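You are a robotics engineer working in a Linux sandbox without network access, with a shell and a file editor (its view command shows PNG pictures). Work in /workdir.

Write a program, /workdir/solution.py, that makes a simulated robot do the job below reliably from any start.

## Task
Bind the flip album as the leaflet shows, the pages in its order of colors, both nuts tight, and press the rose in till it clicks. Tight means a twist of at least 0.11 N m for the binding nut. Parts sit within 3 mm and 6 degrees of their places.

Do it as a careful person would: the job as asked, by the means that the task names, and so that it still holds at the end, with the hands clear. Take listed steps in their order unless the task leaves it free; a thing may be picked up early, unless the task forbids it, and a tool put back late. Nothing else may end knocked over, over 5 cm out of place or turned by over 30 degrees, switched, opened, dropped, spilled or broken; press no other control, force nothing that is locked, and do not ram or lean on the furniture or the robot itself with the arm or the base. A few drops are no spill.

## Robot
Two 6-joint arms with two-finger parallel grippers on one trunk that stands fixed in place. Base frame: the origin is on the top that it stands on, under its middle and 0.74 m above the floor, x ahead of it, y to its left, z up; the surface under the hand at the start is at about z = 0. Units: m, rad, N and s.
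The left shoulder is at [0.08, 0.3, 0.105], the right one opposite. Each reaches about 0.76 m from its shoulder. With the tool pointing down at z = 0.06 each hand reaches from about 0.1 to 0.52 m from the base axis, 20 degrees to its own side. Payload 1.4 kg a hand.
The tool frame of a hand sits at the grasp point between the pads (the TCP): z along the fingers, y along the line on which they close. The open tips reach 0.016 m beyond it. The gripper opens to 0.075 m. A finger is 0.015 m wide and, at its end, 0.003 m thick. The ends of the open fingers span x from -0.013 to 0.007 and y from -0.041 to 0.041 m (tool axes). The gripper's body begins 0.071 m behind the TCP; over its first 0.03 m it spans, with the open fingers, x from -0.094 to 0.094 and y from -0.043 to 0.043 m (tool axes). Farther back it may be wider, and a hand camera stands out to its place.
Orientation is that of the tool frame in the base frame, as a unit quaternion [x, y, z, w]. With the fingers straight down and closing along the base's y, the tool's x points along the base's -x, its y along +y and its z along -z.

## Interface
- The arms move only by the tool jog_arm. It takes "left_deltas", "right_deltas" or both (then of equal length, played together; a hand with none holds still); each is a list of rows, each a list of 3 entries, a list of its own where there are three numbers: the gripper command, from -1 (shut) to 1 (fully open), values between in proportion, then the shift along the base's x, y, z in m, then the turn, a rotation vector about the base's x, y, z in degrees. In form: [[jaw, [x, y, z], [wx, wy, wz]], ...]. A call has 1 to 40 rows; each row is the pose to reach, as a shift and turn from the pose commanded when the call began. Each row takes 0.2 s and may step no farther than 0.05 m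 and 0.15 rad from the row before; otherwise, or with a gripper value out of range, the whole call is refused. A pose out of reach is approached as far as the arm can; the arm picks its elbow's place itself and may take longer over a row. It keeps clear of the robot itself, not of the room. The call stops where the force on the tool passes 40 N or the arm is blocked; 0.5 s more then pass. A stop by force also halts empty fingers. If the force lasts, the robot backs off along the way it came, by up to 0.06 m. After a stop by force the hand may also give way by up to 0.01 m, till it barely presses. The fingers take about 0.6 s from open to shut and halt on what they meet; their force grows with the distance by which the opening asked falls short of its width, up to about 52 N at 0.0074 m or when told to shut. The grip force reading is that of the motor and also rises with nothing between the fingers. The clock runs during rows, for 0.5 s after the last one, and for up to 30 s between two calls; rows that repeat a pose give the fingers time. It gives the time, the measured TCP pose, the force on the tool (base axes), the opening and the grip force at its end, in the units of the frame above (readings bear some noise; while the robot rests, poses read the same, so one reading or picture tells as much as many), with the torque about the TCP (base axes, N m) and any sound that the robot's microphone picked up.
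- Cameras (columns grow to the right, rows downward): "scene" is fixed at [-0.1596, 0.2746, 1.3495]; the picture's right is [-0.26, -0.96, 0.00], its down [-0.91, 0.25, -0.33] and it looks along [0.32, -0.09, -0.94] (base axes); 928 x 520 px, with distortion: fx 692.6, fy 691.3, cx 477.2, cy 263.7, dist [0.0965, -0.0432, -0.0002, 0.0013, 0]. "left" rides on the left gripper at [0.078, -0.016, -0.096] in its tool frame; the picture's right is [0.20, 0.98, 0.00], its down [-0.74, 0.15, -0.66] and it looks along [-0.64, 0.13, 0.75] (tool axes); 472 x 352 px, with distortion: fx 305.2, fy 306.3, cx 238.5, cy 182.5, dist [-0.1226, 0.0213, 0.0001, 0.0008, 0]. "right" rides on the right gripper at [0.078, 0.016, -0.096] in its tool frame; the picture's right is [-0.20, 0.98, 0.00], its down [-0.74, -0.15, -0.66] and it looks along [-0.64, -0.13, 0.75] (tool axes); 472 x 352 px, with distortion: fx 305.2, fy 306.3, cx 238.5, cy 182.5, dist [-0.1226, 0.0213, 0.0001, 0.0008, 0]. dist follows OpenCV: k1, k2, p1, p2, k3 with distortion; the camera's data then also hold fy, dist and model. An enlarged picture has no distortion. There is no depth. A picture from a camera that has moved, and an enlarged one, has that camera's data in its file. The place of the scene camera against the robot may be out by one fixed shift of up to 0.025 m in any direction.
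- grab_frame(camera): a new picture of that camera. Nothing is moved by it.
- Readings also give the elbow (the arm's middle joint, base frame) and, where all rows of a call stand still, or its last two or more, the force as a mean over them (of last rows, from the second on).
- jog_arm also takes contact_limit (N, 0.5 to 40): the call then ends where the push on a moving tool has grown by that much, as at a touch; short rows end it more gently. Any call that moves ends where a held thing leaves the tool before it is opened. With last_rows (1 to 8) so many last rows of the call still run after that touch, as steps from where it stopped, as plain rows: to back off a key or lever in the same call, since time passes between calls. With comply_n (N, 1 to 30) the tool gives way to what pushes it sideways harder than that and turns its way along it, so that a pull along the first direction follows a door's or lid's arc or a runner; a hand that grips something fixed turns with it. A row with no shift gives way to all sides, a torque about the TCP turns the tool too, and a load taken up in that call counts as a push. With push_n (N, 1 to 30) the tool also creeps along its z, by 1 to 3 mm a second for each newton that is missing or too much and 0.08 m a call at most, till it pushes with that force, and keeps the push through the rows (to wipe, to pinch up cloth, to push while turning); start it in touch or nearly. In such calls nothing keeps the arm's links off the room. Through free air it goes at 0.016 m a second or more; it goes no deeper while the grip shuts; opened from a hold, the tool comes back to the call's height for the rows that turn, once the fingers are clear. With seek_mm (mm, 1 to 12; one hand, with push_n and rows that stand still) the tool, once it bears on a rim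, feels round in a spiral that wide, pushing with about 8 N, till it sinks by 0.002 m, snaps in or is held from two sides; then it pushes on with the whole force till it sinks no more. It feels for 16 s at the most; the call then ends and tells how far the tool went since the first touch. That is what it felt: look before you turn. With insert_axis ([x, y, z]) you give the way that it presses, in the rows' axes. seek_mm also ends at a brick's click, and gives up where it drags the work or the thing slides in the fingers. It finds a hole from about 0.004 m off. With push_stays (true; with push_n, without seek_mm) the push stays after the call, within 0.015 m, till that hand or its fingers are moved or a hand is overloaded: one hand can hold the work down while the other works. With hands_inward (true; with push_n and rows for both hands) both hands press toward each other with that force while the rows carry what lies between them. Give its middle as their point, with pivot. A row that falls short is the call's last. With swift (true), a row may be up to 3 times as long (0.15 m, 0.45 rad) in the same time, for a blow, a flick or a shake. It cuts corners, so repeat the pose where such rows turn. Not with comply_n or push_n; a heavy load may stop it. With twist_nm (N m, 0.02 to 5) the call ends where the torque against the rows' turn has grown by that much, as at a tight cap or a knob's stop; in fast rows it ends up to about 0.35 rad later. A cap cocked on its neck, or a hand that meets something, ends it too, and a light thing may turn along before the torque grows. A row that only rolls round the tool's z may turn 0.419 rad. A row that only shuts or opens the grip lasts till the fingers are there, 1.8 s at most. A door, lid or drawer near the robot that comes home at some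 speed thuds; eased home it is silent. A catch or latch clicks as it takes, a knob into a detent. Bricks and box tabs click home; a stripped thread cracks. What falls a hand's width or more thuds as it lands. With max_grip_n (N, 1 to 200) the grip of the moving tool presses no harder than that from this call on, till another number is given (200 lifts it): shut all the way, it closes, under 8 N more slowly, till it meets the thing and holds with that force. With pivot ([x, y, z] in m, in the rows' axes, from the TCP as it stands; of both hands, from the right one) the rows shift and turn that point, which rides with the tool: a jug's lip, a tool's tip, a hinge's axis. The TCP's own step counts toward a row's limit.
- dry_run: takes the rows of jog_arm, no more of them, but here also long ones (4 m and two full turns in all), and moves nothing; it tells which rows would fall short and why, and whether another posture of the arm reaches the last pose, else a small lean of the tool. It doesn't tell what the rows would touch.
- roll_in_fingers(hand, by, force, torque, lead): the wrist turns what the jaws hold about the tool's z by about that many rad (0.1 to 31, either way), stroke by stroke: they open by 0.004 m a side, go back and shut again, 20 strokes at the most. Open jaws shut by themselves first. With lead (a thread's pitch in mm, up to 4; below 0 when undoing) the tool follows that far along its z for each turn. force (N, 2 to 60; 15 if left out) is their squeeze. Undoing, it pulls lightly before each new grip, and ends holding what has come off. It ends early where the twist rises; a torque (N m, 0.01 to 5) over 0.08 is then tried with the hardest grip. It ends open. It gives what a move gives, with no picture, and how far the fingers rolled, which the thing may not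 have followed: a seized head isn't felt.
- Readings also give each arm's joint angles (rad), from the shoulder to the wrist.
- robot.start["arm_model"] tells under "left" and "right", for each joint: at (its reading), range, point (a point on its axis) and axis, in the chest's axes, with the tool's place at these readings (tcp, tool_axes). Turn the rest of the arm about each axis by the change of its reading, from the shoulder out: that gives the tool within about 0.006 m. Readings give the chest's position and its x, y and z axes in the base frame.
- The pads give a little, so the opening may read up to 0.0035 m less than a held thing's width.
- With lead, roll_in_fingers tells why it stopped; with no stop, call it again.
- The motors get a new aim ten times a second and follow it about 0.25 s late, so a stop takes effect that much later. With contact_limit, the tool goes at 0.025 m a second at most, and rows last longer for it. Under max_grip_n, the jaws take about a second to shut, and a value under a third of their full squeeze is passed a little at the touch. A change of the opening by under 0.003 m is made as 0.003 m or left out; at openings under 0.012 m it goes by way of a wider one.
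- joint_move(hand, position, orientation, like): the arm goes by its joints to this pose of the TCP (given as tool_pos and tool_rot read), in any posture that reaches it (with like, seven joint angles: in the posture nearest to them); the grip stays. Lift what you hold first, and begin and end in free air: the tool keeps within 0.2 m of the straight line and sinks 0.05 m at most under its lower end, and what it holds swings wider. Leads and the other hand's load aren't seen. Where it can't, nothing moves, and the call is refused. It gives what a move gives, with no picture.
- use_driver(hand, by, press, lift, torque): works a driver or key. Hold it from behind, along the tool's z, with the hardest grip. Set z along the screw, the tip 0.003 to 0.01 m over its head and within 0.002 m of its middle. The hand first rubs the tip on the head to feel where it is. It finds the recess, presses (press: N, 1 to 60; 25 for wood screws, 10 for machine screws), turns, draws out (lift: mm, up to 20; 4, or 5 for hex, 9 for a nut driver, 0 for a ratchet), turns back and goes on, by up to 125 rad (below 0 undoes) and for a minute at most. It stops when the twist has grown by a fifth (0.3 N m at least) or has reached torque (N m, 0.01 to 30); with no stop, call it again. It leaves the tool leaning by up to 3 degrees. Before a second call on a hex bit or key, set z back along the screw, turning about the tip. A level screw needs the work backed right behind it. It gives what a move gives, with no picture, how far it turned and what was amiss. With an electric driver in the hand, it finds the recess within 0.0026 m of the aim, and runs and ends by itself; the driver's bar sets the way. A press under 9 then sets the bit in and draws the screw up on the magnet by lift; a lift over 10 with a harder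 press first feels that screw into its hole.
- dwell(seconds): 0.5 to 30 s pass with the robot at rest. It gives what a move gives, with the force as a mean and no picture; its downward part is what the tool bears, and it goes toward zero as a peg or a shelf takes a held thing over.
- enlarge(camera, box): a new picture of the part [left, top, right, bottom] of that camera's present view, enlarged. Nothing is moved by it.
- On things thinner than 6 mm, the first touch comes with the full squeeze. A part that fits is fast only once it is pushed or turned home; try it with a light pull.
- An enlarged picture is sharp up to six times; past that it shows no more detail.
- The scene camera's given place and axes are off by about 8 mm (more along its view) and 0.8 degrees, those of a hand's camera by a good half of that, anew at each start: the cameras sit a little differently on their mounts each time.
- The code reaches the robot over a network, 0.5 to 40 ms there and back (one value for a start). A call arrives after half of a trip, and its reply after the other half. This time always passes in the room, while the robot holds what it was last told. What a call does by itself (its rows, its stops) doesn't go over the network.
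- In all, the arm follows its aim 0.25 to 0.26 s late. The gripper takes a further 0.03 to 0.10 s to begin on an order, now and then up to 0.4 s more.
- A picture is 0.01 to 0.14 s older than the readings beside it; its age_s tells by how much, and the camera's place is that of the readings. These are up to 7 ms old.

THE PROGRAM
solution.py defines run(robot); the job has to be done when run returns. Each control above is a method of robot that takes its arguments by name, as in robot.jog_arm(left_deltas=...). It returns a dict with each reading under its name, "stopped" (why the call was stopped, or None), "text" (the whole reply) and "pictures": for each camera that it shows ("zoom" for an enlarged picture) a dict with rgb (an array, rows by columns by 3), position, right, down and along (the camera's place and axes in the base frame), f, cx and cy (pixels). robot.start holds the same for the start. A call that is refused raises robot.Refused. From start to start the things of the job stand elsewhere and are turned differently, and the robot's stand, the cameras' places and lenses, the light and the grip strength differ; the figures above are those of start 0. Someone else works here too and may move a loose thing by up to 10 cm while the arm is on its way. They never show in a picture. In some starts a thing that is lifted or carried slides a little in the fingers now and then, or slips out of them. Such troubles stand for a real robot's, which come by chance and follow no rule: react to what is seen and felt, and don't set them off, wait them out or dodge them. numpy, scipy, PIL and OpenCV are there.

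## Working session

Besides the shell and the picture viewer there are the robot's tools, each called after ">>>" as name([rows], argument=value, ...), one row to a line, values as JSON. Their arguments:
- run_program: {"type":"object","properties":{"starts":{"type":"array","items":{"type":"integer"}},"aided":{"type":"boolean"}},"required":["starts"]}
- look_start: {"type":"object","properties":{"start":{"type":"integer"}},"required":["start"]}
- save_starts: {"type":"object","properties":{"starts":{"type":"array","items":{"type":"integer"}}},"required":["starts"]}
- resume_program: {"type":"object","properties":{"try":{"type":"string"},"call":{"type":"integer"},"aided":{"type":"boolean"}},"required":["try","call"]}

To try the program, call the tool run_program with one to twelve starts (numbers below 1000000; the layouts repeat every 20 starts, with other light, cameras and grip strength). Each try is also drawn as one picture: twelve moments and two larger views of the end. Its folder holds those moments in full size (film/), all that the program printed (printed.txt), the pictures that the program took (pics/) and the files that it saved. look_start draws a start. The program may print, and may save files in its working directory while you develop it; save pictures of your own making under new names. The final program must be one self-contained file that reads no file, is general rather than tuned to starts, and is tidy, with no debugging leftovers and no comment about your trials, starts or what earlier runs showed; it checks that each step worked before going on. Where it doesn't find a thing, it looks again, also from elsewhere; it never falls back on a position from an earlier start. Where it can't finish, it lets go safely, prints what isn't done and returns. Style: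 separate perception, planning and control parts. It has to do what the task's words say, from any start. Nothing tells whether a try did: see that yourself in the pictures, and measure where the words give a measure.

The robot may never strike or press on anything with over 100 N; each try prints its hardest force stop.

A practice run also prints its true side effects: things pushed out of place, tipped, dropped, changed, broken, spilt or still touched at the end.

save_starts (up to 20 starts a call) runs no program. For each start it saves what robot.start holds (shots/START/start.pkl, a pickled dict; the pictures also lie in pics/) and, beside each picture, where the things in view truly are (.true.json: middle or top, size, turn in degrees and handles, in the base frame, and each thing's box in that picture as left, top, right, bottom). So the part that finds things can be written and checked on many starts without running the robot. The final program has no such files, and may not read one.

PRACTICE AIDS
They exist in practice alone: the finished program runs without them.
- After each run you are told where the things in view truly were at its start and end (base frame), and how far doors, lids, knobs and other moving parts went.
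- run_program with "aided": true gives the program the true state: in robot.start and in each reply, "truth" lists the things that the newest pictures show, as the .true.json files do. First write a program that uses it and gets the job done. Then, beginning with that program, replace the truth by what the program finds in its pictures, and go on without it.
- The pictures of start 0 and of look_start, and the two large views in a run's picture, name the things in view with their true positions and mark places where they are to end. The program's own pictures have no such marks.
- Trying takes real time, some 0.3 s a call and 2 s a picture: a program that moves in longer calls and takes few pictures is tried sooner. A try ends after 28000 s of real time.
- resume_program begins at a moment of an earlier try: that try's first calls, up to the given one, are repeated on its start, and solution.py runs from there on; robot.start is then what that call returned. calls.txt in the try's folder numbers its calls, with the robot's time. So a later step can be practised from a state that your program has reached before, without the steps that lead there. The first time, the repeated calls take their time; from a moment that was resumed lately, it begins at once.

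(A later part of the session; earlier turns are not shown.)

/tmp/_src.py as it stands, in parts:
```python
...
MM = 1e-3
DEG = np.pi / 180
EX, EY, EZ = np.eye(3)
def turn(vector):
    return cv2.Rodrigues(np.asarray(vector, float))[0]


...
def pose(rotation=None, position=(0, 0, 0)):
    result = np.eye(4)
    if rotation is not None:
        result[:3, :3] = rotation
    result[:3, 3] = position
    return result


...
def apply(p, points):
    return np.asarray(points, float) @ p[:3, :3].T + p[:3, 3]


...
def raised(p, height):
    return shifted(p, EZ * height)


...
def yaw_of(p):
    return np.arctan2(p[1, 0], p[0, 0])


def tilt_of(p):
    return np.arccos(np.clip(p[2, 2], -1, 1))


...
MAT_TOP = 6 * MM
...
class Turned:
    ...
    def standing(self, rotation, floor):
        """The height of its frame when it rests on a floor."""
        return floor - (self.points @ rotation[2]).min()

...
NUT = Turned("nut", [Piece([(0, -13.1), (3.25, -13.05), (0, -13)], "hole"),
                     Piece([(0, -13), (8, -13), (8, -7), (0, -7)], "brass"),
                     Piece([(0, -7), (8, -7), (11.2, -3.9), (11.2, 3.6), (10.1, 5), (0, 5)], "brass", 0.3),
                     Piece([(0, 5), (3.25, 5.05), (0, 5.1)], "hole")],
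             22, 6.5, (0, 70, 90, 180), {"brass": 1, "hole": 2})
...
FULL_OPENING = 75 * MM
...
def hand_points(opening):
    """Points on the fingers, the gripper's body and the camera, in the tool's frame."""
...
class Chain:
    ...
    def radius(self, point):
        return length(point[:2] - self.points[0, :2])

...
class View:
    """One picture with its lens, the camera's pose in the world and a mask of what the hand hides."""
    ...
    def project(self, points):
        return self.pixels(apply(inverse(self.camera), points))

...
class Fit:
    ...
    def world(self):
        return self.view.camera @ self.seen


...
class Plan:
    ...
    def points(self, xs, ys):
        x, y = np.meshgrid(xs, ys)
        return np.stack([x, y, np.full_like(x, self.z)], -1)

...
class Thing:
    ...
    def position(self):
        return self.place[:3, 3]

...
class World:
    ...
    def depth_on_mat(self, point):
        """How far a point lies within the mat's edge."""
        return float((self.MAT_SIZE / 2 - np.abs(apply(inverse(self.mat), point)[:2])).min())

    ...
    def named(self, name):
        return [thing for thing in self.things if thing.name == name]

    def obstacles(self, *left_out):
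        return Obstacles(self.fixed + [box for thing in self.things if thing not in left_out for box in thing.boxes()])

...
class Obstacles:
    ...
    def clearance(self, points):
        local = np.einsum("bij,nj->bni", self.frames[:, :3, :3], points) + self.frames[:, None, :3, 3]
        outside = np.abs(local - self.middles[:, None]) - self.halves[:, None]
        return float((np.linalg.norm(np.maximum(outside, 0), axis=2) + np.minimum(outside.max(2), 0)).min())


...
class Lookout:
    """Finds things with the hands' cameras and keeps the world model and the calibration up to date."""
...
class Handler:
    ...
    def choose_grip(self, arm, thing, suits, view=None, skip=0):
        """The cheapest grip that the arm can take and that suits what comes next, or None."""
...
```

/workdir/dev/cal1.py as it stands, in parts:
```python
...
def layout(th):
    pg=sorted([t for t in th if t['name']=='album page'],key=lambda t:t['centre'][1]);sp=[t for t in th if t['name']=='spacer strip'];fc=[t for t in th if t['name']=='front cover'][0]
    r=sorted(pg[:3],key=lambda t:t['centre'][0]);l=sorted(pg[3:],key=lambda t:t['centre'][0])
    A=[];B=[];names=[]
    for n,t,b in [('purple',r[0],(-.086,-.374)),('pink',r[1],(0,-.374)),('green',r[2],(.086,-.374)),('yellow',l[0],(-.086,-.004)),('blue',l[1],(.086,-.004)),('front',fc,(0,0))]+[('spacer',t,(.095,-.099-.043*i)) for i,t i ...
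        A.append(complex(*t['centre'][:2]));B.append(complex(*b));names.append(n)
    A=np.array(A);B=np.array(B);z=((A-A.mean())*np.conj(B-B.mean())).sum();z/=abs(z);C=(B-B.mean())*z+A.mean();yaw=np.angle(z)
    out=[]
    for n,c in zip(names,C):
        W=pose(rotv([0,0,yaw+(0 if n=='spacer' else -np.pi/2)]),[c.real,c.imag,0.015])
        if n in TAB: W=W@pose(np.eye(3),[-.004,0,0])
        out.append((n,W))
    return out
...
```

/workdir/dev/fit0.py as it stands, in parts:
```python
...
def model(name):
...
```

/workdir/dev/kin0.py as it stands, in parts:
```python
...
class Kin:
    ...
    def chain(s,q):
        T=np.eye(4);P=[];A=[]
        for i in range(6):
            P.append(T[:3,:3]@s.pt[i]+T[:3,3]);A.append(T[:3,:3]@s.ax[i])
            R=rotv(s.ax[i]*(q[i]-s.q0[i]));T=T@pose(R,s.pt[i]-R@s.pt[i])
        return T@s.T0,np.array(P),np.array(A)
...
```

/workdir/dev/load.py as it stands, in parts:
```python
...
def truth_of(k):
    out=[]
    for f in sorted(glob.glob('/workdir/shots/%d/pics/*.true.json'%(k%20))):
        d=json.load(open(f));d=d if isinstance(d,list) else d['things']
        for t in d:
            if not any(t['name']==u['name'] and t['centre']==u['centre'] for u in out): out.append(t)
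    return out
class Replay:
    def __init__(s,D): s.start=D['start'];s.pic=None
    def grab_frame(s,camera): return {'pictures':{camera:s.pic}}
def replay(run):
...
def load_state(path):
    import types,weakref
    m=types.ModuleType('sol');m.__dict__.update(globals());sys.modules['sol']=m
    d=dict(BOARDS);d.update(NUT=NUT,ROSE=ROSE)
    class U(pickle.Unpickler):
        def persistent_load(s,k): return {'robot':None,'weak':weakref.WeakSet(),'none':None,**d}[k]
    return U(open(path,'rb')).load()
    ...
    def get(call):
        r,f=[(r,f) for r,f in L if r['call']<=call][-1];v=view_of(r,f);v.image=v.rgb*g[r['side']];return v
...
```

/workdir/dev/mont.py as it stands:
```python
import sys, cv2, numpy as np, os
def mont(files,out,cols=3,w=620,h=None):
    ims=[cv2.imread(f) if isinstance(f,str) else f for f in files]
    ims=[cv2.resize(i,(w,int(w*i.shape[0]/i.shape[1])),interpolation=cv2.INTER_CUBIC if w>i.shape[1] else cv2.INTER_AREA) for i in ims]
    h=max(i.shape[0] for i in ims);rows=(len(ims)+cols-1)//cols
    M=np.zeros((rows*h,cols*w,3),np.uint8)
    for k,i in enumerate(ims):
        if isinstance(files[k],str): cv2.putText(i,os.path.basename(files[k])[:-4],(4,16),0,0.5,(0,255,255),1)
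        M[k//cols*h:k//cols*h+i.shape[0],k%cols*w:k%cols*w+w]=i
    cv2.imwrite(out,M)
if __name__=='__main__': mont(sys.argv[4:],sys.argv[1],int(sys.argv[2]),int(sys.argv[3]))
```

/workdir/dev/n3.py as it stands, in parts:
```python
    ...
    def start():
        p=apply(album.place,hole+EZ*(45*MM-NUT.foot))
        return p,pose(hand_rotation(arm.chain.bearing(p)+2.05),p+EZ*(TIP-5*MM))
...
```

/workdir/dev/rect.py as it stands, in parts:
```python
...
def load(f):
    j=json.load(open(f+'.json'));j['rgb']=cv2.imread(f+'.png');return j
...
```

View /workdir/v/a.png

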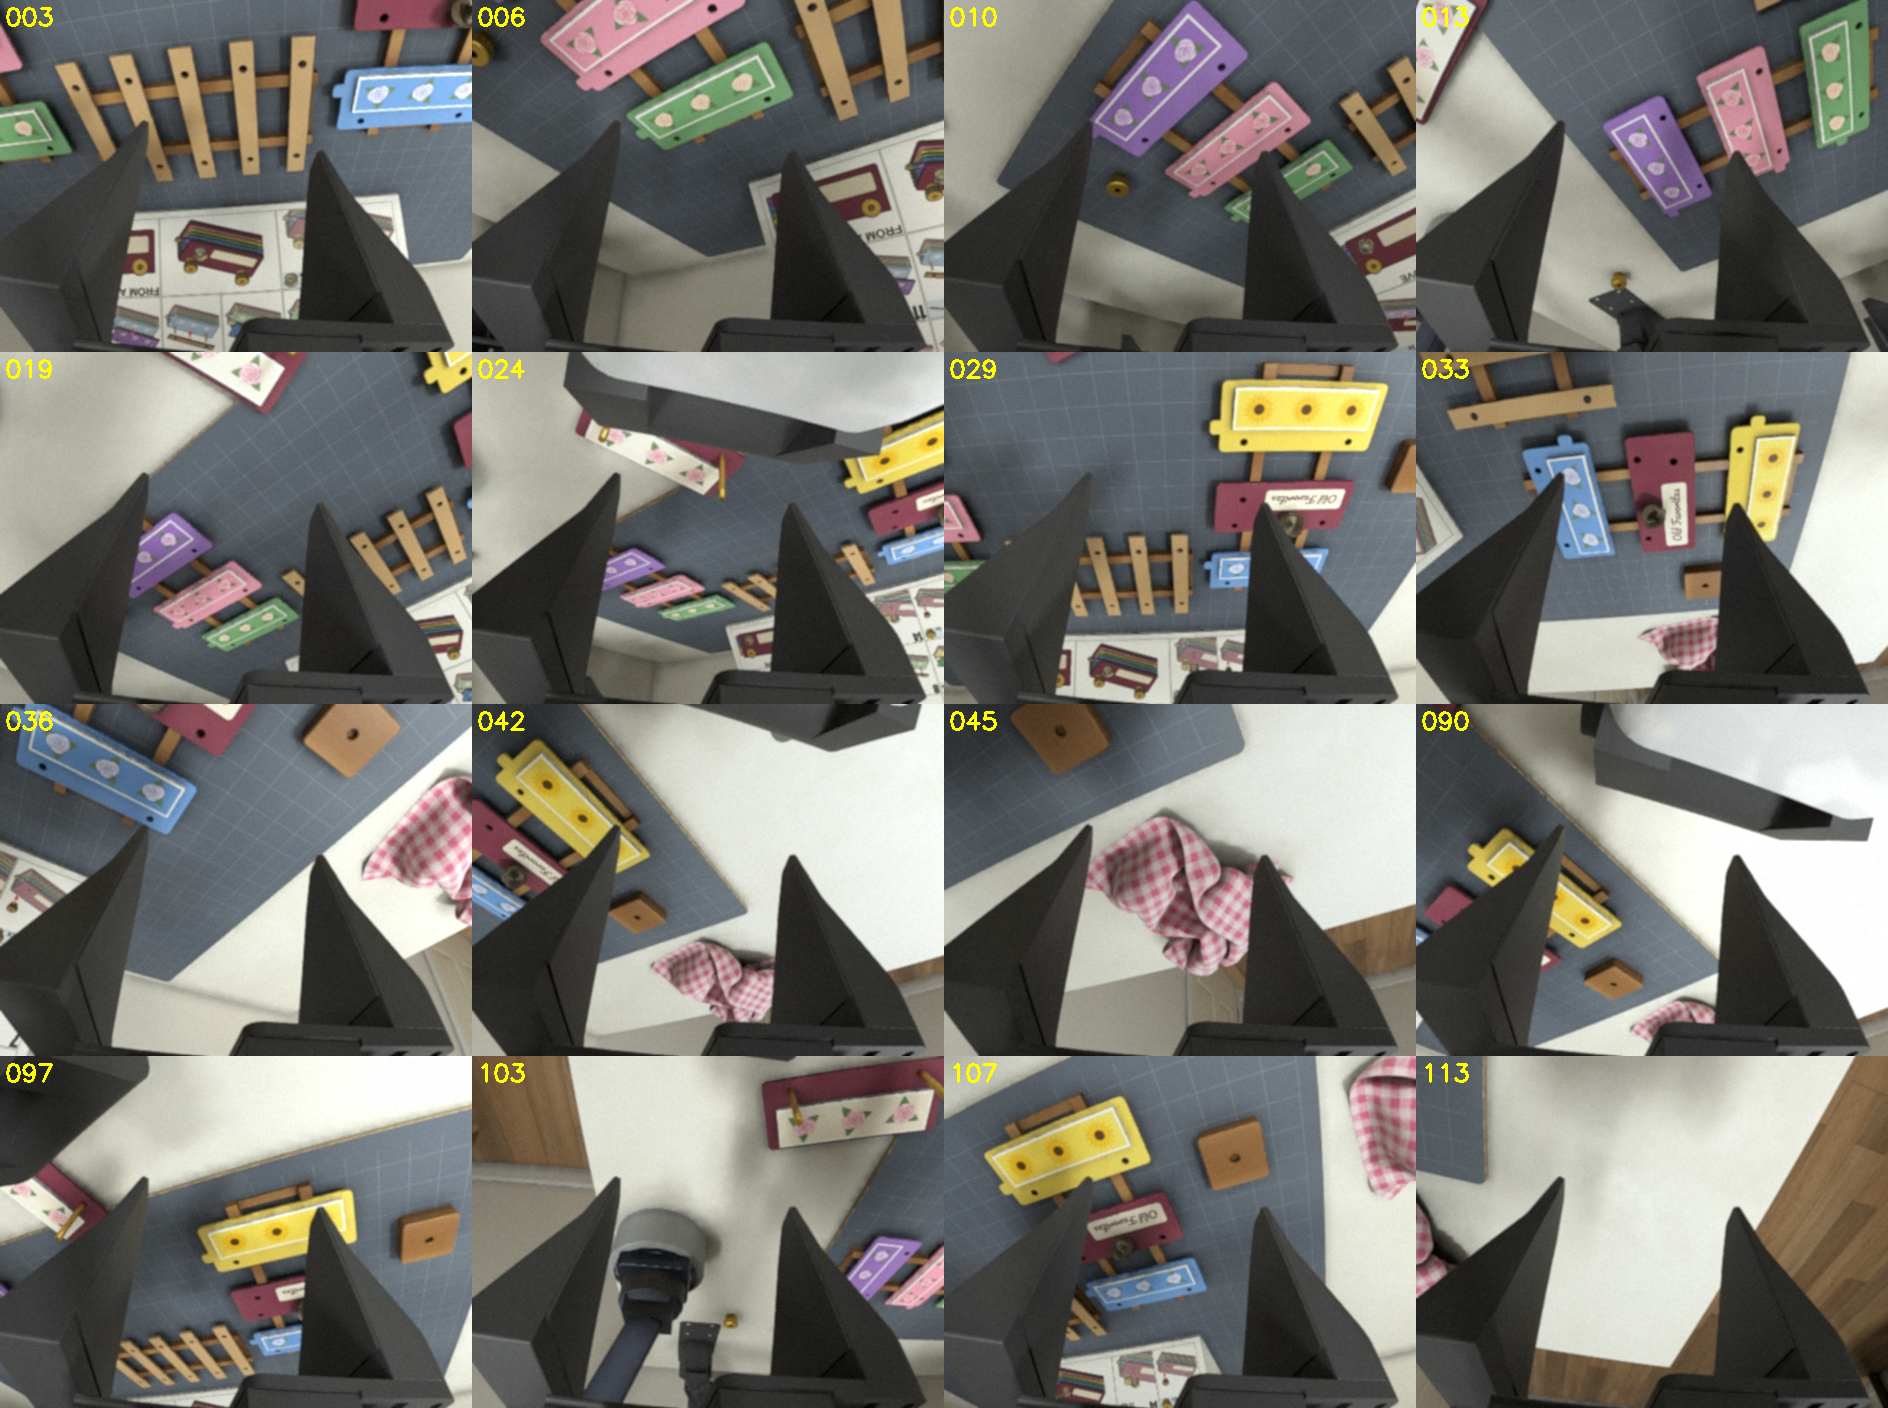

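View /workdir/v/b.png

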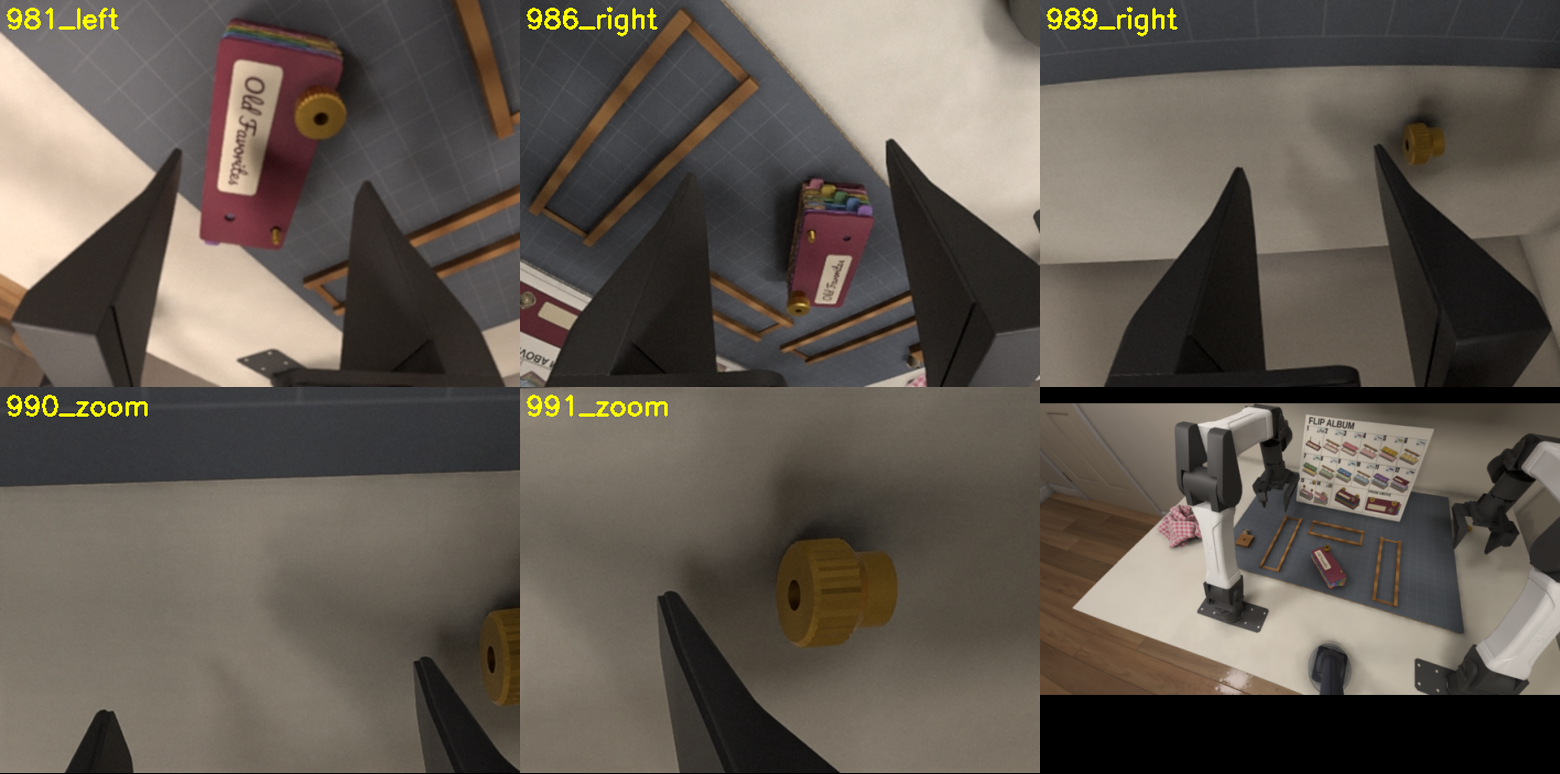

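```bash
cd /workdir && cat src/b_parts.py | sed -n 95,160p; cat src/b_robot.py; sed -n 60,128p src/a_geometry.py
```

```text
        slant = sights[:, :2] / np.maximum(sights[:, 2:], 1e-6) * (panel + 0.5 * MM)
        behind_panel = (np.abs(points + slant + (0, 7.9 * MM)) < (57.5 * MM, 17.4 * MM)).all(1)
        beyond_board = (np.abs(points - slant) + 1.5 * MM > (HALF_LENGTH, self.half_width)).any(1)
        return (panel > 0) & (self.edges.wall > 0) & np.where(self.edges.on_print, beyond_board, behind_panel)

    def holes(self):
        return np.array([(x, self.hole_y, 0) for x in (-HOLE_X, HOLE_X)])


BOARDS = {board.name: board for board in (
    Board("back", "red", 28, 4, 4), Board("front", "red", 28, 4), Board("spacer", "wood", 8, 4),
    Board("purple", "purple", 28, 3), Board("pink", "red", 28, 3, 4),
    *(Board(name, name, 28, 3, 4) for name in ("yellow", "green", "blue")))}


class Piece:
    """A convex turned solid: its profile as (radius, z) from below, its colour and how true its outline is."""

    def __init__(self, profile, colour, roughness=0.0):
        self.profile, self.colour, self.roughness = np.array(profile, float) * MM, colour, roughness * MM


class Turned:
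    """A round part. Its frame lies on its axis at its waist; the finger tips reach a depth beyond that."""

    def __init__(self, name, pieces, width, depth, tilts, main_colours):
        self.name, self.pieces, self.main_colours = name, pieces, main_colours
        self.width, self.depth = width * MM, depth * MM
        self.tilts = np.array(tilts) * DEG
        self.points = np.vstack([turned_points(piece.profile) for piece in pieces])
        self.bounds = np.array([self.points.min(0), self.points.max(0)])
        self.foot, self.top = self.bounds[:, 2]
        self.attitudes = [turn(EZ * heading * DEG) @ turn(EY * tilt * DEG)
                          for tilt in tilts for heading in (range(0, 360, 30) if tilt % 180 else [0])]

    def standing(self, rotation, floor):
        """The height of its frame when it rests on a floor."""
        return floor - (self.points @ rotation[2]).min()

    def unrest(self, place):
        """The angle between a pose and the nearest one in which it rests on a level floor."""
        return float(np.abs(self.tilts - tilt_of(place)).min())


def ring(count):
    angle = np.arange(count) * 2 * np.pi / count
    return np.c_[np.cos(angle), np.sin(angle)]


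def turned_points(profile, count=16):
    return np.array([(*(radius * out), z) for radius, z in profile for out in (ring(count) if radius else [np.zeros(2)])])


POST_THREAD = Piece([(2.5, 43.5), (2.5, 51.5), (1.35, 53), (0, 53)], "brass")
NUT = Turned("nut", [Piece([(0, -13.1), (3.25, -13.05), (0, -13)], "hole"),
                     Piece([(0, -13), (8, -13), (8, -7), (0, -7)], "brass"),
                     Piece([(0, -7), (8, -7), (11.2, -3.9), (11.2, 3.6), (10.1, 5), (0, 5)], "brass", 0.3),
                     Piece([(0, 5), (3.25, 5.05), (0, 5.1)], "hole")],
             22, 6.5, (0, 70, 90, 180), {"brass": 1, "hole": 2})
ROSE = Turned("rose", [Piece([(0, -11), (2.2, -11), (3, -10.2), (3, -7), (0, -7)], "wood"),
                       Piece([(0, -7), (8.7, -7), (10.25, -5.6), (10.25, -5.3), (0, -5.3)], "leaf"),
                       Piece([(0, -5.3), (9, -5.3), (11.4, 4.1), (6, 8), (0, 8)], "paper", 0.9)],
              22, 3.0, (0, 27, 67, 90, 180), {"leaf": 3, "paper": 1})


# ------------------------------------------------------------------------------------------- robot model

FULL_OPENING = 75 * MM
TIP = 16 * MM
TIP_HALF_WIDTH = 6.5 * MM
POINTING_DOWN = np.diag([-1.0, 1, -1])
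# The outline of the finger on the +y side in the tool's frame, with y counted from its pad.
FINGER_OUTLINE = np.array([(8, 22.1, -50), (7.6, 6.8, -12.1), (6.7, 2.5, 16), (6.7, 0, 16), (-6.4, -0.3, 16),
                           (-53.9, 2.2, -38)]) * MM
# Cross sections of a finger: z, x from, x to, y from, y to.
FINGER_SECTIONS = np.array([(16, -6.5, 6.7, 0, 2.6), (-12, -31, 7.6, 0, 7), (-53, -60, 8, 2, 25),
                            (-72, -60, 8, 2, 25)]) * MM
PALM = np.array([(x, y, z) for x in (-60, 8) for y in (-75, 75) for z in (-80, -67)]) * MM


def on_finger(points, side, opening):
    return (points + EY * opening / 2) * (1, side, 1)


def section_corners(sections):
    return np.array([(x, y, z) for z, x0, x1, y0, y1 in sections for x in (x0, x1) for y in (y0, y1)])


@functools.lru_cache(maxsize=64)
def hand_points(opening):
    """Points on the fingers, the gripper's body and the camera, in the tool's frame."""
    heights = np.array([16, 12, 7, 0, -8, -18, -30, -42, -56]) * MM
    sections = np.stack([np.interp(-heights, -FINGER_SECTIONS[:, 0], column) for column in FINGER_SECTIONS.T], 1)
    finger = np.array([(x, y, z) for z, x0, x1, y0, y1 in sections
                       for x in np.linspace(x0, x1, 2 + int((x1 - x0) / 0.012)) for y in (y0, y1)])
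    body = np.array([(x, y, z) for x in (-85, -55, -25, 10) for y in (-50, 0, 50) for z in (-71, -130)]) * MM
    camera = np.array([(x, y, z) for x in (55, 100) for y in (-38, 0, 38) for z in (-80, -125)]) * MM
    return np.vstack([on_finger(finger, -1, opening), on_finger(finger, 1, opening), body, camera])


def hand_rotation(heading, tilt=0.0):
    """Fingers down, camera looking toward the heading; with a tilt the fingers point that way, too."""
    return turn(EZ * heading) @ turn(-EY * tilt) @ POINTING_DOWN


class Chain:
    """An arm's kinematics as its readings have it."""

    USED = [0, 1, 3, 4, 5, 6]
    SAG_RESERVE = np.array([0, 0, 0, 0.045, 0, 0])
    LINK_MASSES = np.array([1.4, 1.0, 0.4, 0.4, 0.7])

    def __init__(self, start, side):
        model, chest = start["arm_model"][side], np.array(start["chest position"])
        self.rest = np.array(model["at"])[self.USED]
        self.low, self.high = np.array(model["range"])[self.USED].T
        self.high = self.high - self.SAG_RESERVE
        self.points = np.array(model["point"])[self.USED] + chest
        self.axes = unit(np.array(model["axis"])[self.USED])
        self.tool = pose(nearest_rotation(np.array(model["tool_axes"]).T), np.array(model["tcp"]) + chest)
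        self.screws = np.zeros((6, 4, 4))
        for screw, axis, point in zip(self.screws, self.axes, self.points):
            screw[:3, :3], screw[:3, 3] = skew(axis), np.cross(point, axis)

    def frames(self, joints):
        """The tool's pose, and a point on each joint's axis with its direction."""
        angles = (joints - self.rest)[:, None, None]
        links = np.eye(4) + np.sin(angles) * self.screws + (1 - np.cos(angles)) * (self.screws @ self.screws)
        for index in range(1, 6):
            links[index] = links[index - 1] @ links[index]
        points = np.einsum("jab,jb->ja", links[:, :3, :3], self.points) + links[:, :3, 3]
        return links[5] @ self.tool, points, np.einsum("jab,jb->ja", links[:, :3, :3], self.axes)

    def hand(self, joints):
        return self.frames(joints)[0]

    def weight_torques(self, joints):
        tool, p, axes = self.frames(joints)
        centres = np.array([(p[1] + p[2]) / 2, (p[2] + p[3]) / 2, p[3], p[4], (p[5] + tool[:3, 3]) / 2])
        carried = (np.arange(5) >= np.arange(6)[:, None] - 1) * self.LINK_MASSES
        levers = carried @ centres - carried.sum(1)[:, None] * p
        return 9.8 * (levers[:, 0] * axes[:, 1] - levers[:, 1] * axes[:, 0])

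    def elbow_room(self, joints):
        """How far the elbow stays within the robot's own width on the right, where a wall may be."""
        return self.frames(joints)[1][2, 1] + 0.365

    def margin(self, joints):
        return float(np.minimum(joints - self.low, self.high - joints).min())

    def nearest(self, goal, joints, lever=0.1, spare=0.03):
        """The joint angles that bring the hand nearest to a goal, and by how much it misses.

        The lever turns errors of rotation into lengths; a short one lets the hand lean to get there.
        """
        weights, low, high = np.repeat([1.0, lever], 3), self.low + spare, self.high - spare
        joints = np.clip(joints, low, high)
        for _ in range(40):
            hand, points, axes = self.frames(joints)
            error = weights * np.r_[goal[:3, 3] - hand[:3, 3], turn_vector(goal[:3, :3] @ hand[:3, :3].T)]
            slopes = np.c_[np.cross(axes, hand[:3, 3] - points), axes].T * weights[:, None]
            damping = np.eye(6) * (1e-9 + 0.002 * length(error) * lever)
            step = np.linalg.solve(slopes.T @ slopes + damping, slopes.T @ error)
            slopes[:, ((joints <= low) & (step < 0)) | ((joints >= high) & (step > 0))] = 0
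            step = np.linalg.solve(slopes.T @ slopes + damping, slopes.T @ error)
            if np.abs(step).max() < 2e-5:
                break
            joints = np.clip(joints + step * min(1.0, 0.4 / np.abs(step).max()), low, high)
        return joints, length(error)

    def seed(self, goal):
        """Joint angles in the usual posture, turned toward a goal."""
        joints = np.array([self.bearing(goal[:3, 3]) * self.axes[0, 2], 0.2, 1.8, 1.0, np.pi / 2, 0.0])
        joints[5] = wrap(yaw_of(goal) - yaw_of(self.hand(joints))) * self.axes[5, 2]
        return joints

    def solve(self, goal, spare=0.03):
        """The joint angles for a pose of the hand, or None."""
        joints, miss = self.nearest(goal, self.seed(goal), spare=spare)
        return joints if miss < 0.3 * MM and self.elbow_room(joints) > 15 * MM else None

    def bearing(self, point):
        return np.arctan2(point[1] - self.points[0, 1], point[0] - self.points[0, 0])

    def radius(self, point):
        return length(point[:2] - self.points[0, :2])

    def around(self, radius, bearing, z=0.0):
        return np.array([*(self.points[0, :2] + radius * np.array([np.cos(bearing), np.sin(bearing)])), z])


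class CalibratedChain(Chain):
    """The arm as it truly stands: base, joint zeros, sag under its own weight and hand are all a little off."""

    USUAL = np.r_[np.zeros(12), np.repeat([0.04, 1.15], 3) * DEG, 0, 0, 1.5 * MM, np.zeros(3)]
    SPREAD = np.r_[np.repeat([5 * MM, 0.7 * DEG], 3), np.repeat([1.2, 2.5], 3) * DEG,
                   np.repeat([0.03, 0.3], 3) * DEG, np.repeat([1.2 * MM, 0.4 * DEG], 3)]

    def __init__(self, start, side):
        super().__init__(start, side)
        self.plain = Chain(start, side)
        self.adopt(self.USUAL)

    def adopt(self, errors):
        self.errors = errors
        self.base, self.flange = pose_from(errors[:6]), pose_from(errors[18:])

    def frames(self, joints):
        sag = self.errors[12:18] * self.plain.weight_torques(joints)
        tool, points, axes = self.plain.frames(joints + self.errors[6:12] + sag)
        return self.base @ tool @ self.flange, apply(self.base, points), axes @ self.base[:3, :3].T

    def sensitivity(self, joints):
        """The hand's pose, and its small motion in the world for a change of each of the errors."""
        hand, points, axes = self.frames(joints)
        screws = np.c_[np.cross(points, axes), axes].T
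        return hand, np.hstack([np.eye(6), screws, screws * self.plain.weight_torques(joints), adjoint(hand)])




def raised(p, height):
    return shifted(p, EZ * height)


def pose_from(vector):
    return pose(turn(vector[3:]), vector[:3])


def pose_vector(p):
    return np.r_[p[:3, 3], turn_vector(p[:3, :3])]


def between(a, b, part):
    rotation = turn(turn_vector(b[:3, :3] @ a[:3, :3].T) * part) @ a[:3, :3]
    return pose(rotation, a[:3, 3] + (b[:3, 3] - a[:3, 3]) * part)


def gap_between(a, b, lever=0.04):
    gap = pose_vector(inverse(a) @ b)
    return length(np.r_[gap[:3], gap[3:] * lever])


def nearest_rotation(matrix):
    u, _, vt = np.linalg.svd(matrix)
    return u @ vt


def yaw_of(p):
    return np.arctan2(p[1, 0], p[0, 0])


def tilt_of(p):
    return np.arccos(np.clip(p[2, 2], -1, 1))


def levelled(p, z=None):
    return flat_pose(p[0, 3], p[1, 3], p[2, 3] if z is None else z, yaw_of(p))


def wrap(angle):
    return (angle + np.pi) % (2 * np.pi) - np.pi


def unit(vector):
    return vector / (np.linalg.norm(vector, axis=-1, keepdims=True) + 1e-12)


def length(vector):
    return float(np.linalg.norm(vector))


def skew(v):
    return np.array([[0, -v[2], v[1]], [v[2], 0, -v[0]], [-v[1], v[0], 0]])


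def adjoint(p):
    """Carries a small motion (shift, turn) from the frame p to the frame that p is given in."""
    result = np.zeros((6, 6))
    result[:3, :3] = result[3:, 3:] = p[:3, :3]
    result[:3, 3:] = skew(p[:3, 3]) @ p[:3, :3]
    return result


def pose_information(*spreads):
    return np.diag(1 / np.square(spreads))
```

```bash
cd /workdir && cat src/d_turned.py; ls runs/060_start174 | head -30; python3 - <<'E'
exec(open('/workdir/dev/load.py').read())
for k in range(20):
    T=truth_of(k)
    print(k,[(t['name'][-4:],t['centre'][:2],round(t.get('tilt',0))) for t in T if t['name'] in('binding nut','paper rose','back cover')], [t['centre'][:2] for t in T if t['name']=='spacer rest'])
E
```

```text
def turned_outline(profile, eye):
    """Points on the outline that a convex turned piece has from an eye, each with the outline's direction."""
    steps = np.diff(profile, axis=0)
    normals, out = unit(steps[:, ::-1] * (1, -1)), ring(32 if profile[:, 0].max() > 4 * MM else 16)
    level = normals[:, 0] * profile[:-1, 0] - normals[:, 1] * (eye[2] - profile[:-1, 1])
    facing = np.outer(normals[:, 0], out @ eye[:2]) > level[:, None]
    corner, spoke = np.nonzero(facing[:-1] != facing[1:])
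    rims = profile[corner + 1]
    rows = [np.c_[rims[:, :1] * out[spoke], rims[:, 1], -out[spoke, 1], out[spoke, 0], np.zeros(len(spoke))]]
    for start, step, across, limit in zip(profile, steps, normals[:, 0] * length(eye[:2]), level):
        if abs(limit) < abs(across):
            for angle in np.arctan2(eye[1], eye[0]) + np.arccos(limit / across) * np.array([-1, 1]):
                spread = np.array([[np.cos(angle), np.sin(angle), 0], EZ])
                count = int(length(step) * length(unit(eye)[:2]) / (1.6 * MM))
                along = (np.arange(count)[:, None] + 0.5) / max(count, 1)
                rows.append(np.c_[(start + step * along) @ spread, np.tile(unit(step @ spread), (count, 1))])
    rows = np.vstack(rows)
    return rows[:, :3], rows[:, 3:]


def silhouettes(view, pieces, seen):
    """The pieces with their hulls in the picture, the farthest first."""
    eye = inverse(seen)[2, 3]
    order = sorted(pieces, key=lambda piece: -max(piece.profile[0, 1] - eye, eye - piece.profile[-1, 1]))
    return [(piece, cv2.convexHull(view.pixels(apply(seen, turned_points(piece.profile))).astype(np.float32))) for piece in order]


def giving_way(profiles, colour):
    """High where a colour gives way to something else just ahead."""
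    score = colour_score(profiles, colour)
    return (0.15 + 0.85 * score) * (1 - 0.7 * np.roll(score, -7, axis=1))


def match_outline(view, pieces, seen, reach, place=None, hidden=None):
    """Looks for the outline of a turned part that stands at place within a model which the camera sees at seen."""
    place = np.eye(4) if place is None else place
    where = seen @ place
    layers, matches = silhouettes(view, pieces, where), []
    scale = view.focal[0] / length(where[:3, 3])
    for index, (piece, own) in enumerate(layers):
        points, directions = turned_outline(piece.profile, inverse(where)[:3, 3])
        pixels, ahead = view.pixels(apply(where, np.stack([points, points + directions * 1e-4])))
        normals = unit(ahead - pixels)[:, ::-1] * (-1, 1)
        normals *= np.sign(((pixels - own.mean(0)) * normals).sum(1))[:, None]
        covers = [hull for rank, (other, hull) in enumerate(layers) if rank > index or (rank < index and other.colour == piece.colour)]
        free = [all(cv2.pointPolygonTest(hull, tuple(pixel), True) < -0.7 for hull in covers) for pixel in pixels]
        expected = view.shows(pixels, hidden=hidden) & np.array(free, bool)
        tolerance = max(1.0, scale * max(piece.roughness, 0.25 * MM))
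        offsets, strength = np.zeros((2, len(points)))
        if expected.any():
            span = np.ceil(min(reach * tolerance, max(reach, 4 * MM * scale)))
            profiles = edge_profiles(view, pixels, normals, span)
            offsets, strength = strongest_edges(profiles, giving_way(profiles, piece.colour), span)
        matches.append(Matches(apply(place, points), pixels + normals * offsets[:, None], normals / tolerance,
                               1.0 * (expected & (strength > 2.5)), expected, np.full(len(points), pieces.index(piece))))
    return Matches.joined(matches, 0)


class Window:
    """The surroundings of a point in a picture, at a fixed scale, scored by the colours of a turned part."""

    CELL = 0.6 * MM
    SIZE = 121

    def __init__(self, view, part, point):
        self.view, self.part = view, part
        self.middle = view.pixels(point)
        self.step = self.CELL * view.focal[0] / point[2]
        cells = (np.mgrid[:self.SIZE, :self.SIZE].T - self.SIZE // 2) * self.step + self.middle
        colours = view.sample(cells, cv2.GaussianBlur(view.image, (0, 0), max(0.4 * self.step, 0.3)))
        self.known = view.shows(cells).astype(np.float32)
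        self.scores = {colour: (colour_score(colours, colour) * self.known).astype(np.float32) for colour in part.main_colours}

    def regions(self, seen):
        """For each colour, the cells that the part fills with it and a band round them."""
        labels = np.zeros((self.SIZE, self.SIZE), np.uint8)
        colours = list(self.scores)
        for piece, hull in silhouettes(self.view, self.part.pieces, seen):
            corners = (((hull - self.middle) / self.step + self.SIZE // 2) * 8).round().astype(np.int32)
            cv2.fillConvexPoly(labels, corners, colours.index(piece.colour) + 1 if piece.colour in colours else 0, shift=3)
        for index, colour in enumerate(colours):
            inside = (labels == index + 1).astype(np.uint8)
            around = (labels > 0).astype(np.uint8) if colour == "leaf" else inside
            band = cv2.dilate(around, cv2.getStructuringElement(cv2.MORPH_ELLIPSE, (11, 11))) - inside
            yield self.part.main_colours[colour], self.scores[colour], inside.astype(np.float32), band.astype(np.float32)

    def agreement(self, seen):
        """1 where the picture has just the part's colours at a pose, 0 or less where it has no trace of it."""
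        gain = total = 1e-6
        for weight, score, inside, band in self.regions(seen):
            gain += weight * (score * (2 * inside - band) - inside * self.known).sum()
            total += weight * inside.sum()
        return float(gain / total)

    def best_shift(self, seen):
        """The pose moved across the line of sight to where its colours agree best, and by how much they do."""
        gain, core = 0, (slice(30, -30),) * 2
        for weight, score, inside, band in self.regions(seen):
            gain = gain + weight * (cv2.matchTemplate(score, (2 * inside - band)[core], cv2.TM_CCORR) - inside.sum())
        cell = np.array(np.unravel_index(gain.argmax(), gain.shape))[::-1] - 30
        ray = self.view.rays(self.middle + cell * self.step)[0]
        return float(gain.max()), pose(seen[:3, :3], ray * length(seen[:3, 3]))


TURNED_PRIOR = pose_information(0.01, 0.01, 0.01, 15 * DEG, 15 * DEG, 1 * DEG)


def fit_turned(view, part, point, known=()):
    """The best fit of a part near a point of the world, in whatever way it lies, with how its colours agree.

    Known poses are tried besides the likeliest ones.
    """
    to_camera = inverse(view.camera)
    window = Window(view, part, apply(to_camera, point))
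    guesses = sorted((window.best_shift(to_camera @ pose(rotation, point)) for rotation in part.attitudes), key=lambda guess: -guess[0])
    fits = [fit_edges(view, lambda at, reach: match_outline(view, part.pieces, at, reach), seen, (6, 4, 3, 2),
                      information=TURNED_PRIOR, model=part)
            for _, seen in guesses[:7] + [window.best_shift(to_camera @ place) for place in known]]
    for fit in fits:
        fit.agreement = window.agreement(fit.seen)
    return max(fits, key=lambda fit: fit.agreement + fit.share - 2 * part.unrest(fit.world))


def blobs(view, part, count=4):
    """Points at which a picture shows a spot of a part's size and colours, each with how much it stands out."""
    plan = Plan(view, 15 * MM)
    logs = np.log(plan.colours + 8)
    shade = logs.mean(2, keepdims=True)
    features = np.dstack([4 * (logs - shade), 0.7 * shade])
    coloured = np.max([colour_score(plan.colours, colour) for colour in part.main_colours if colour != "hole"], 0)
    inner, fine = cv2.GaussianBlur(features, (0, 0), 2.0), cv2.GaussianBlur(features, (0, 0), 1.0)
    offsets = (ring(12) * 20 * MM / Plan.STEP).round().astype(int)
    contrasts = np.array([np.minimum(np.linalg.norm(inner - np.roll(fine, offset, (0, 1)), axis=2), 0.8)
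                          * np.roll(plan.known, offset, (0, 1)) for offset in offsets])
    score = np.sort(contrasts, 0)[1:5].mean(0) * cv2.GaussianBlur(coloured * plan.known, (0, 0), 2.5) ** 2
    score = cv2.GaussianBlur(score, (0, 0), 1.0)
    peaks = np.argwhere((score >= cv2.dilate(score, np.ones((15, 15)))) & (score > 0.1))
    return sorted(((float(score[tuple(cell)]), plan.grid[tuple(cell)]) for cell in peaks), key=lambda blob: -blob[0])[:count]


def turned_candidates(view, part):
    """Places at which a wide picture may show a turned part, each with a score that is near 2 for a clear one."""
    fits = [(contrast, fit_turned(view, part, point)) for contrast, point in blobs(view, part) if contrast > 0.4]
    return [(contrast + fit.agreement + fit.share / 2 - 20 * max(abs(fit.world[2, 3] - 0.025) - 0.025, 0),
             view.on_plane(view.project(fit.world[:3, 3]), np.clip(fit.world[2, 3], 0.012, 0.06))[0]) for contrast, fit in fits]


calls.txt
film
film.png
jogs.pkl
log.txt
pics
printed.txt
record.pkl
solution.py
state_0.pkl
state_174.pkl
state_234.pkl
state_267.pkl
state_323.pkl
state_410.pkl
state_487.pkl
state_513.pkl
state_556.pkl
state_580.pkl
state_698.pkl
state_724.pkl
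state_795.pkl
state_799.pkl
state_89.pkl
state_955.pkl
state_959.pkl
0 [('over', [0.164, 0.191], 4), (' nut', [0.365, -0.126], 0), (' nut', [0.336, -0.183], 72), ('rose', [0.207, 0.57], 0)] [[0.435, 0.22]]
1 [('over', [0.273, 0.188], 0), (' nut', [0.368, -0.17], 0), (' nut', [0.204, -0.192], 0), ('rose', [0.387, 0.513], 0)] []
2 [('over', [0.233, 0.209], 0), (' nut', [0.213, -0.184], 0), (' nut', [0.157, -0.075], 0)] [[0.427, 0.174]]
3 [('over', [0.179, 0.131], 5), (' nut', [0.271, -0.162], 0), (' nut', [0.189, -0.178], 0), ('rose', [0.332, 0.437], 0)] []
4 [('over', [0.142, 0.178], 3), (' nut', [0.105, -0.169], 0), (' nut', [0.285, -0.121], 0), ('rose', [0.359, 0.364], 27)] []
5 [('over', [0.219, 0.189], 0), (' nut', [0.434, -0.069], 0), (' nut', [0.189, -0.119], 0), ('rose', [0.186, 0.472], 0)] [[0.429, 0.225]]
6 [('over', [0.162, 0.193], 4), (' nut', [0.225, -0.243], 90), (' nut', [0.353, -0.21], 0), ('rose', [0.34, 0.455], 0)] []
7 [('over', [0.192, 0.156], 0), (' nut', [0.381, -0.146], 0), (' nut', [0.185, -0.165], 0), ('rose', [0.493, 0.383], 0)] [[0.424, 0.174]]
8 [('over', [0.215, 0.177], 0), (' nut', [0.143, -0.144], 0), (' nut', [0.107, -0.056], 0), ('rose', [0.144, 0.462], 0)] [[0.385, 0.22]]
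9 [('over', [0.265, 0.217], 0), (' nut', [0.1, -0.025], 0), (' nut', [0.284, -0.069], 0), ('rose', [0.323, 0.648], 176)] [[0.439, 0.215]]
10 [('over', [0.18, 0.143], 4), (' nut', [0.205, -0.211], 0), (' nut', [0.141, -0.092], 0), ('rose', [0.224, 0.481], 0)] []
11 [('over', [0.176, 0.191], 4), (' nut', [0.201, -0.19], 0), ('rose', [0.218, 0.46], 0)] [[0.444, 0.165]]
12 [('over', [0.278, 0.164], 0), (' nut', [0.313, -0.169], 0), (' nut', [0.207, -0.183], 0), ('rose', [0.336, 0.432], 0)] []
13 [('over', [0.282, 0.216], 0), (' nut', [0.231, -0.119], 0), (' nut', [0.249, -0.207], 0)] [[0.435, 0.17]]
14 [('over', [0.134, 0.131], 0), (' nut', [0.182, -0.182], 0), (' nut', [0.515, -0.34], 90), ('rose', [0.336, 0.399], 27)] []
15 [('over', [0.222, 0.134], 0), (' nut', [0.337, -0.177], 0), (' nut', [0.022, -0.109], 0), ('rose', [0.303, 0.418], 0)] []
16 [('over', [0.262, 0.189], 0), (' nut', [0.283, -0.182], 0), (' nut', [0.354, -0.193], 0), ('rose', [0.48, 0.43], 0)] []
17 [('over', [0.252, 0.233], 0), (' nut', [0.423, -0.174], 0), (' nut', [0.241, -0.129], 0), ('rose', [0.239, 0.565], 0)] [[0.442, 0.225]]
18 [('over', [0.193, 0.064], 0), (' nut', [0.088, -0.106], 0), (' nut', [0.402, -0.269], 0)] [[0.385, 0.12]]
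19 [('over', [0.259, 0.071], 0), (' nut', [0.376, -0.261], 0), (' nut', [0.213, -0.282], 0), ('rose', [0.214, 0.413], 0)] []
```

```bash
cd /workdir && cat > dev/t70.py <<'E'
exec(open('/workdir/dev/load.py').read())
def say(*a): pass
def offline_stand(self, arm, joints):
    hand, shoulder = arm.chain.hand(joints), arm.chain.points[0]
    by_pole = np.linalg.norm(np.linspace(shoulder[:2], hand[:2, 3], 20), axis=1).min() < 60 * MM
    return not (by_pole or (apply(hand, hand_points(FULL_OPENING))[:, 1] * np.sign(shoulder[1])).min() < -0.195)
Lookout.may_stand_at=offline_stand
rng=np.random.default_rng(int(sys.argv[1]));N=int(sys.argv[2]);names=sys.argv[3].split(',')
runs={}
for d in sorted(glob.glob('runs/0[4-6]*_start*')):
    if os.path.exists(d+'/log.txt') and 'checkpoint surveyed' in open(d+'/log.txt').read():
        c=[l for l in open(d+'/log.txt') if 'checkpoint surveyed' in l][0].split()[0][1:]
        runs[int(d.split('start')[1])%20]=d+'/state_%s.pkl'%c
print(sorted(runs));bad=tot=0
for k,p in sorted(runs.items()):
    job=load_state(p);w=job.work
    for t in [t for t in w.world.things if t.name in names]:
        P=t.place.copy()
        for i in range(N):
            a=rng.uniform(0,7);d=rng.uniform(.05,.1)
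            t.place=pose(turn(EZ*rng.uniform(0,7))@P[:3,:3],P[:3,3]+d*np.array([np.cos(a),np.sin(a),0]))
            t.place=raised(t.place,MAT_TOP*(w.world.depth_on_mat(t.position)>0)-t.bottom)
            if w.world.obstacles(t).clearance(apply(t.place,t.model.points))<5*MM: continue
            tot+=1;G=[w.handler.choose_grip(arm,t,lambda g:True) for arm in job.arms]
            if not any(G):
                bad+=1;print(k,t.name,t.position[:2],'tilt',round(tilt_of(t.place)/DEG),'axis',round(np.arctan2(t.place[1,2],t.place[0,2])/DEG),'yaw',round(yaw_of(t.place)/DEG),'r',[round(a.chain.radius(t.position),2) for a in job.arms],'clear',round(w.world.obstacles(t).clearance(apply(t.place,t.model.points))*1e3),flush=True)
        t.place=P
print(bad,'of',tot)
E
(time python3 dev/t70.py 1 6 nut > /tmp/n1.txt) 2>&1 | grep real & (time python3 dev/t70.py 1 8 rose,back > /tmp/n2.txt) 2>&1 | grep real; wait; cat /tmp/n1.txt /tmp/n2.txt
```

```text
real	1m8.824s
Still running in the background as job /tmp/bash_jobs.1000/0474c14e3caa (pid 9816).
```

```bash
cd /workdir && cat /tmp/n1.txt /tmp/n2.txt; ps aux | grep t70 | head
```

```text
[0, 1, 2, 3, 4, 5, 6, 7, 8, 9, 10, 11, 12, 13, 14, 15, 16, 17, 18, 19]
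18 nut [ 0.04 -0.07] tilt 0 axis 0 yaw -71 r [0.37, 0.23] clear 10
[0, 1, 2, 3, 4, 5, 6, 7, 8, 9, 10, 11, 12, 13, 14, 15, 16, 17, 18, 19]
0 of 174
agent     9849  0.0  0.0   4320  2664 ?        S    18:13   0:00 grep t70
```

```bash
cd /workdir && sleep 45; cat /tmp/n1.txt; cat > dev/t71.py <<'E'
exec(open('/workdir/dev/t70.py').read().split('rng=')[0])
job=load_state('runs/060_start174/state_89.pkl');w=job.work;arm=job.arms[1]
t=max(w.world.named('nut'),key=lambda t:t.position[0]);print(t.position,tilt_of(t.place)/DEG)
for x,y in ((.55,-.3),(.591,-.37),(.615,-.34),(.55,-.40),(.515,-.43)):
    row=[]
    for h in range(0,360,30):
        R=turn(EZ*h*DEG)@turn(EY*90*DEG);t.place=pose(R,(x,y,NUT.standing(R,0)))
        g=w.handler.choose_grip(arm,t,lambda g:True);row.append('%d'%g.cost if g else '--')
    print(x,y,row,flush=True)
E
time python3 dev/t71.py
```

```text
[0, 1, 2, 3, 4, 5, 6, 7, 8, 9, 10, 11, 12, 13, 14, 15, 16, 17, 18, 19]
18 nut [ 0.04 -0.07] tilt 0 axis 0 yaw -71 r [0.37, 0.23] clear 10
1 of 198
[ 0.5  -0.36  0.01] 89.3374486353228
0.55 -0.3 ['100', '101', '104', '78', '52', '51', '50', '51', '84', '78', '89', '101']
0.591 -0.37 ['180', '--', '--', '--', '51', '120', '120', '--', '--', '--', '126', '200']
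0.615 -0.34 ['115', '--', '--', '--', '51', '50', '50', '--', '--', '--', '114', '115']
0.55 -0.4 ['--', '--', '--', '52', '--', '--', '--', '--', '--', '132', '--', '--']
0.515 -0.43 ['--', '--', '--', '--', '--', '--', '--', '--', '--', '--', '--', '--']
real	0m14.898s
user	0m14.864s
sys	0m0.104s
```

```bash
cd /workdir && cat > dev/t72.py <<'E'
exec(open('/workdir/dev/load.py').read())
ims=[]
for k in (0,5,10,14,19,18,8,15,11):
    S=pickle.load(open('shots/%d/start.pkl'%k,'rb'));v=View(S['pictures']['scene']);im=v.rgb[...,::-1].copy()
    my=sorted(t['centre'][1] for t in truth_of(k) if t['name']=='spacer strip');my=np.mean(my)
    for y,c in ((-.42,(0,0,255)),(my-.64,(0,255,0))):
        P=v.project(np.array([(x,y,0) for x in np.linspace(0,.7,15)]));cv2.polylines(im,[P.round().astype(np.int32)],False,c,1)
    for x in (.6,.7):
        P=v.project(np.array([(x,y,0) for y in np.linspace(-.55,-.2,15)]));cv2.polylines(im,[P.round().astype(np.int32)],False,(255,0,0),1)
    cv2.putText(im,'%d my %.2f'%(k,my),(5,35),0,1.2,(0,255,255),2);ims.append(im)
mont(ims,'v/a.png',3,640)
E
python3 dev/t72.py
```

```text
(no output)
```

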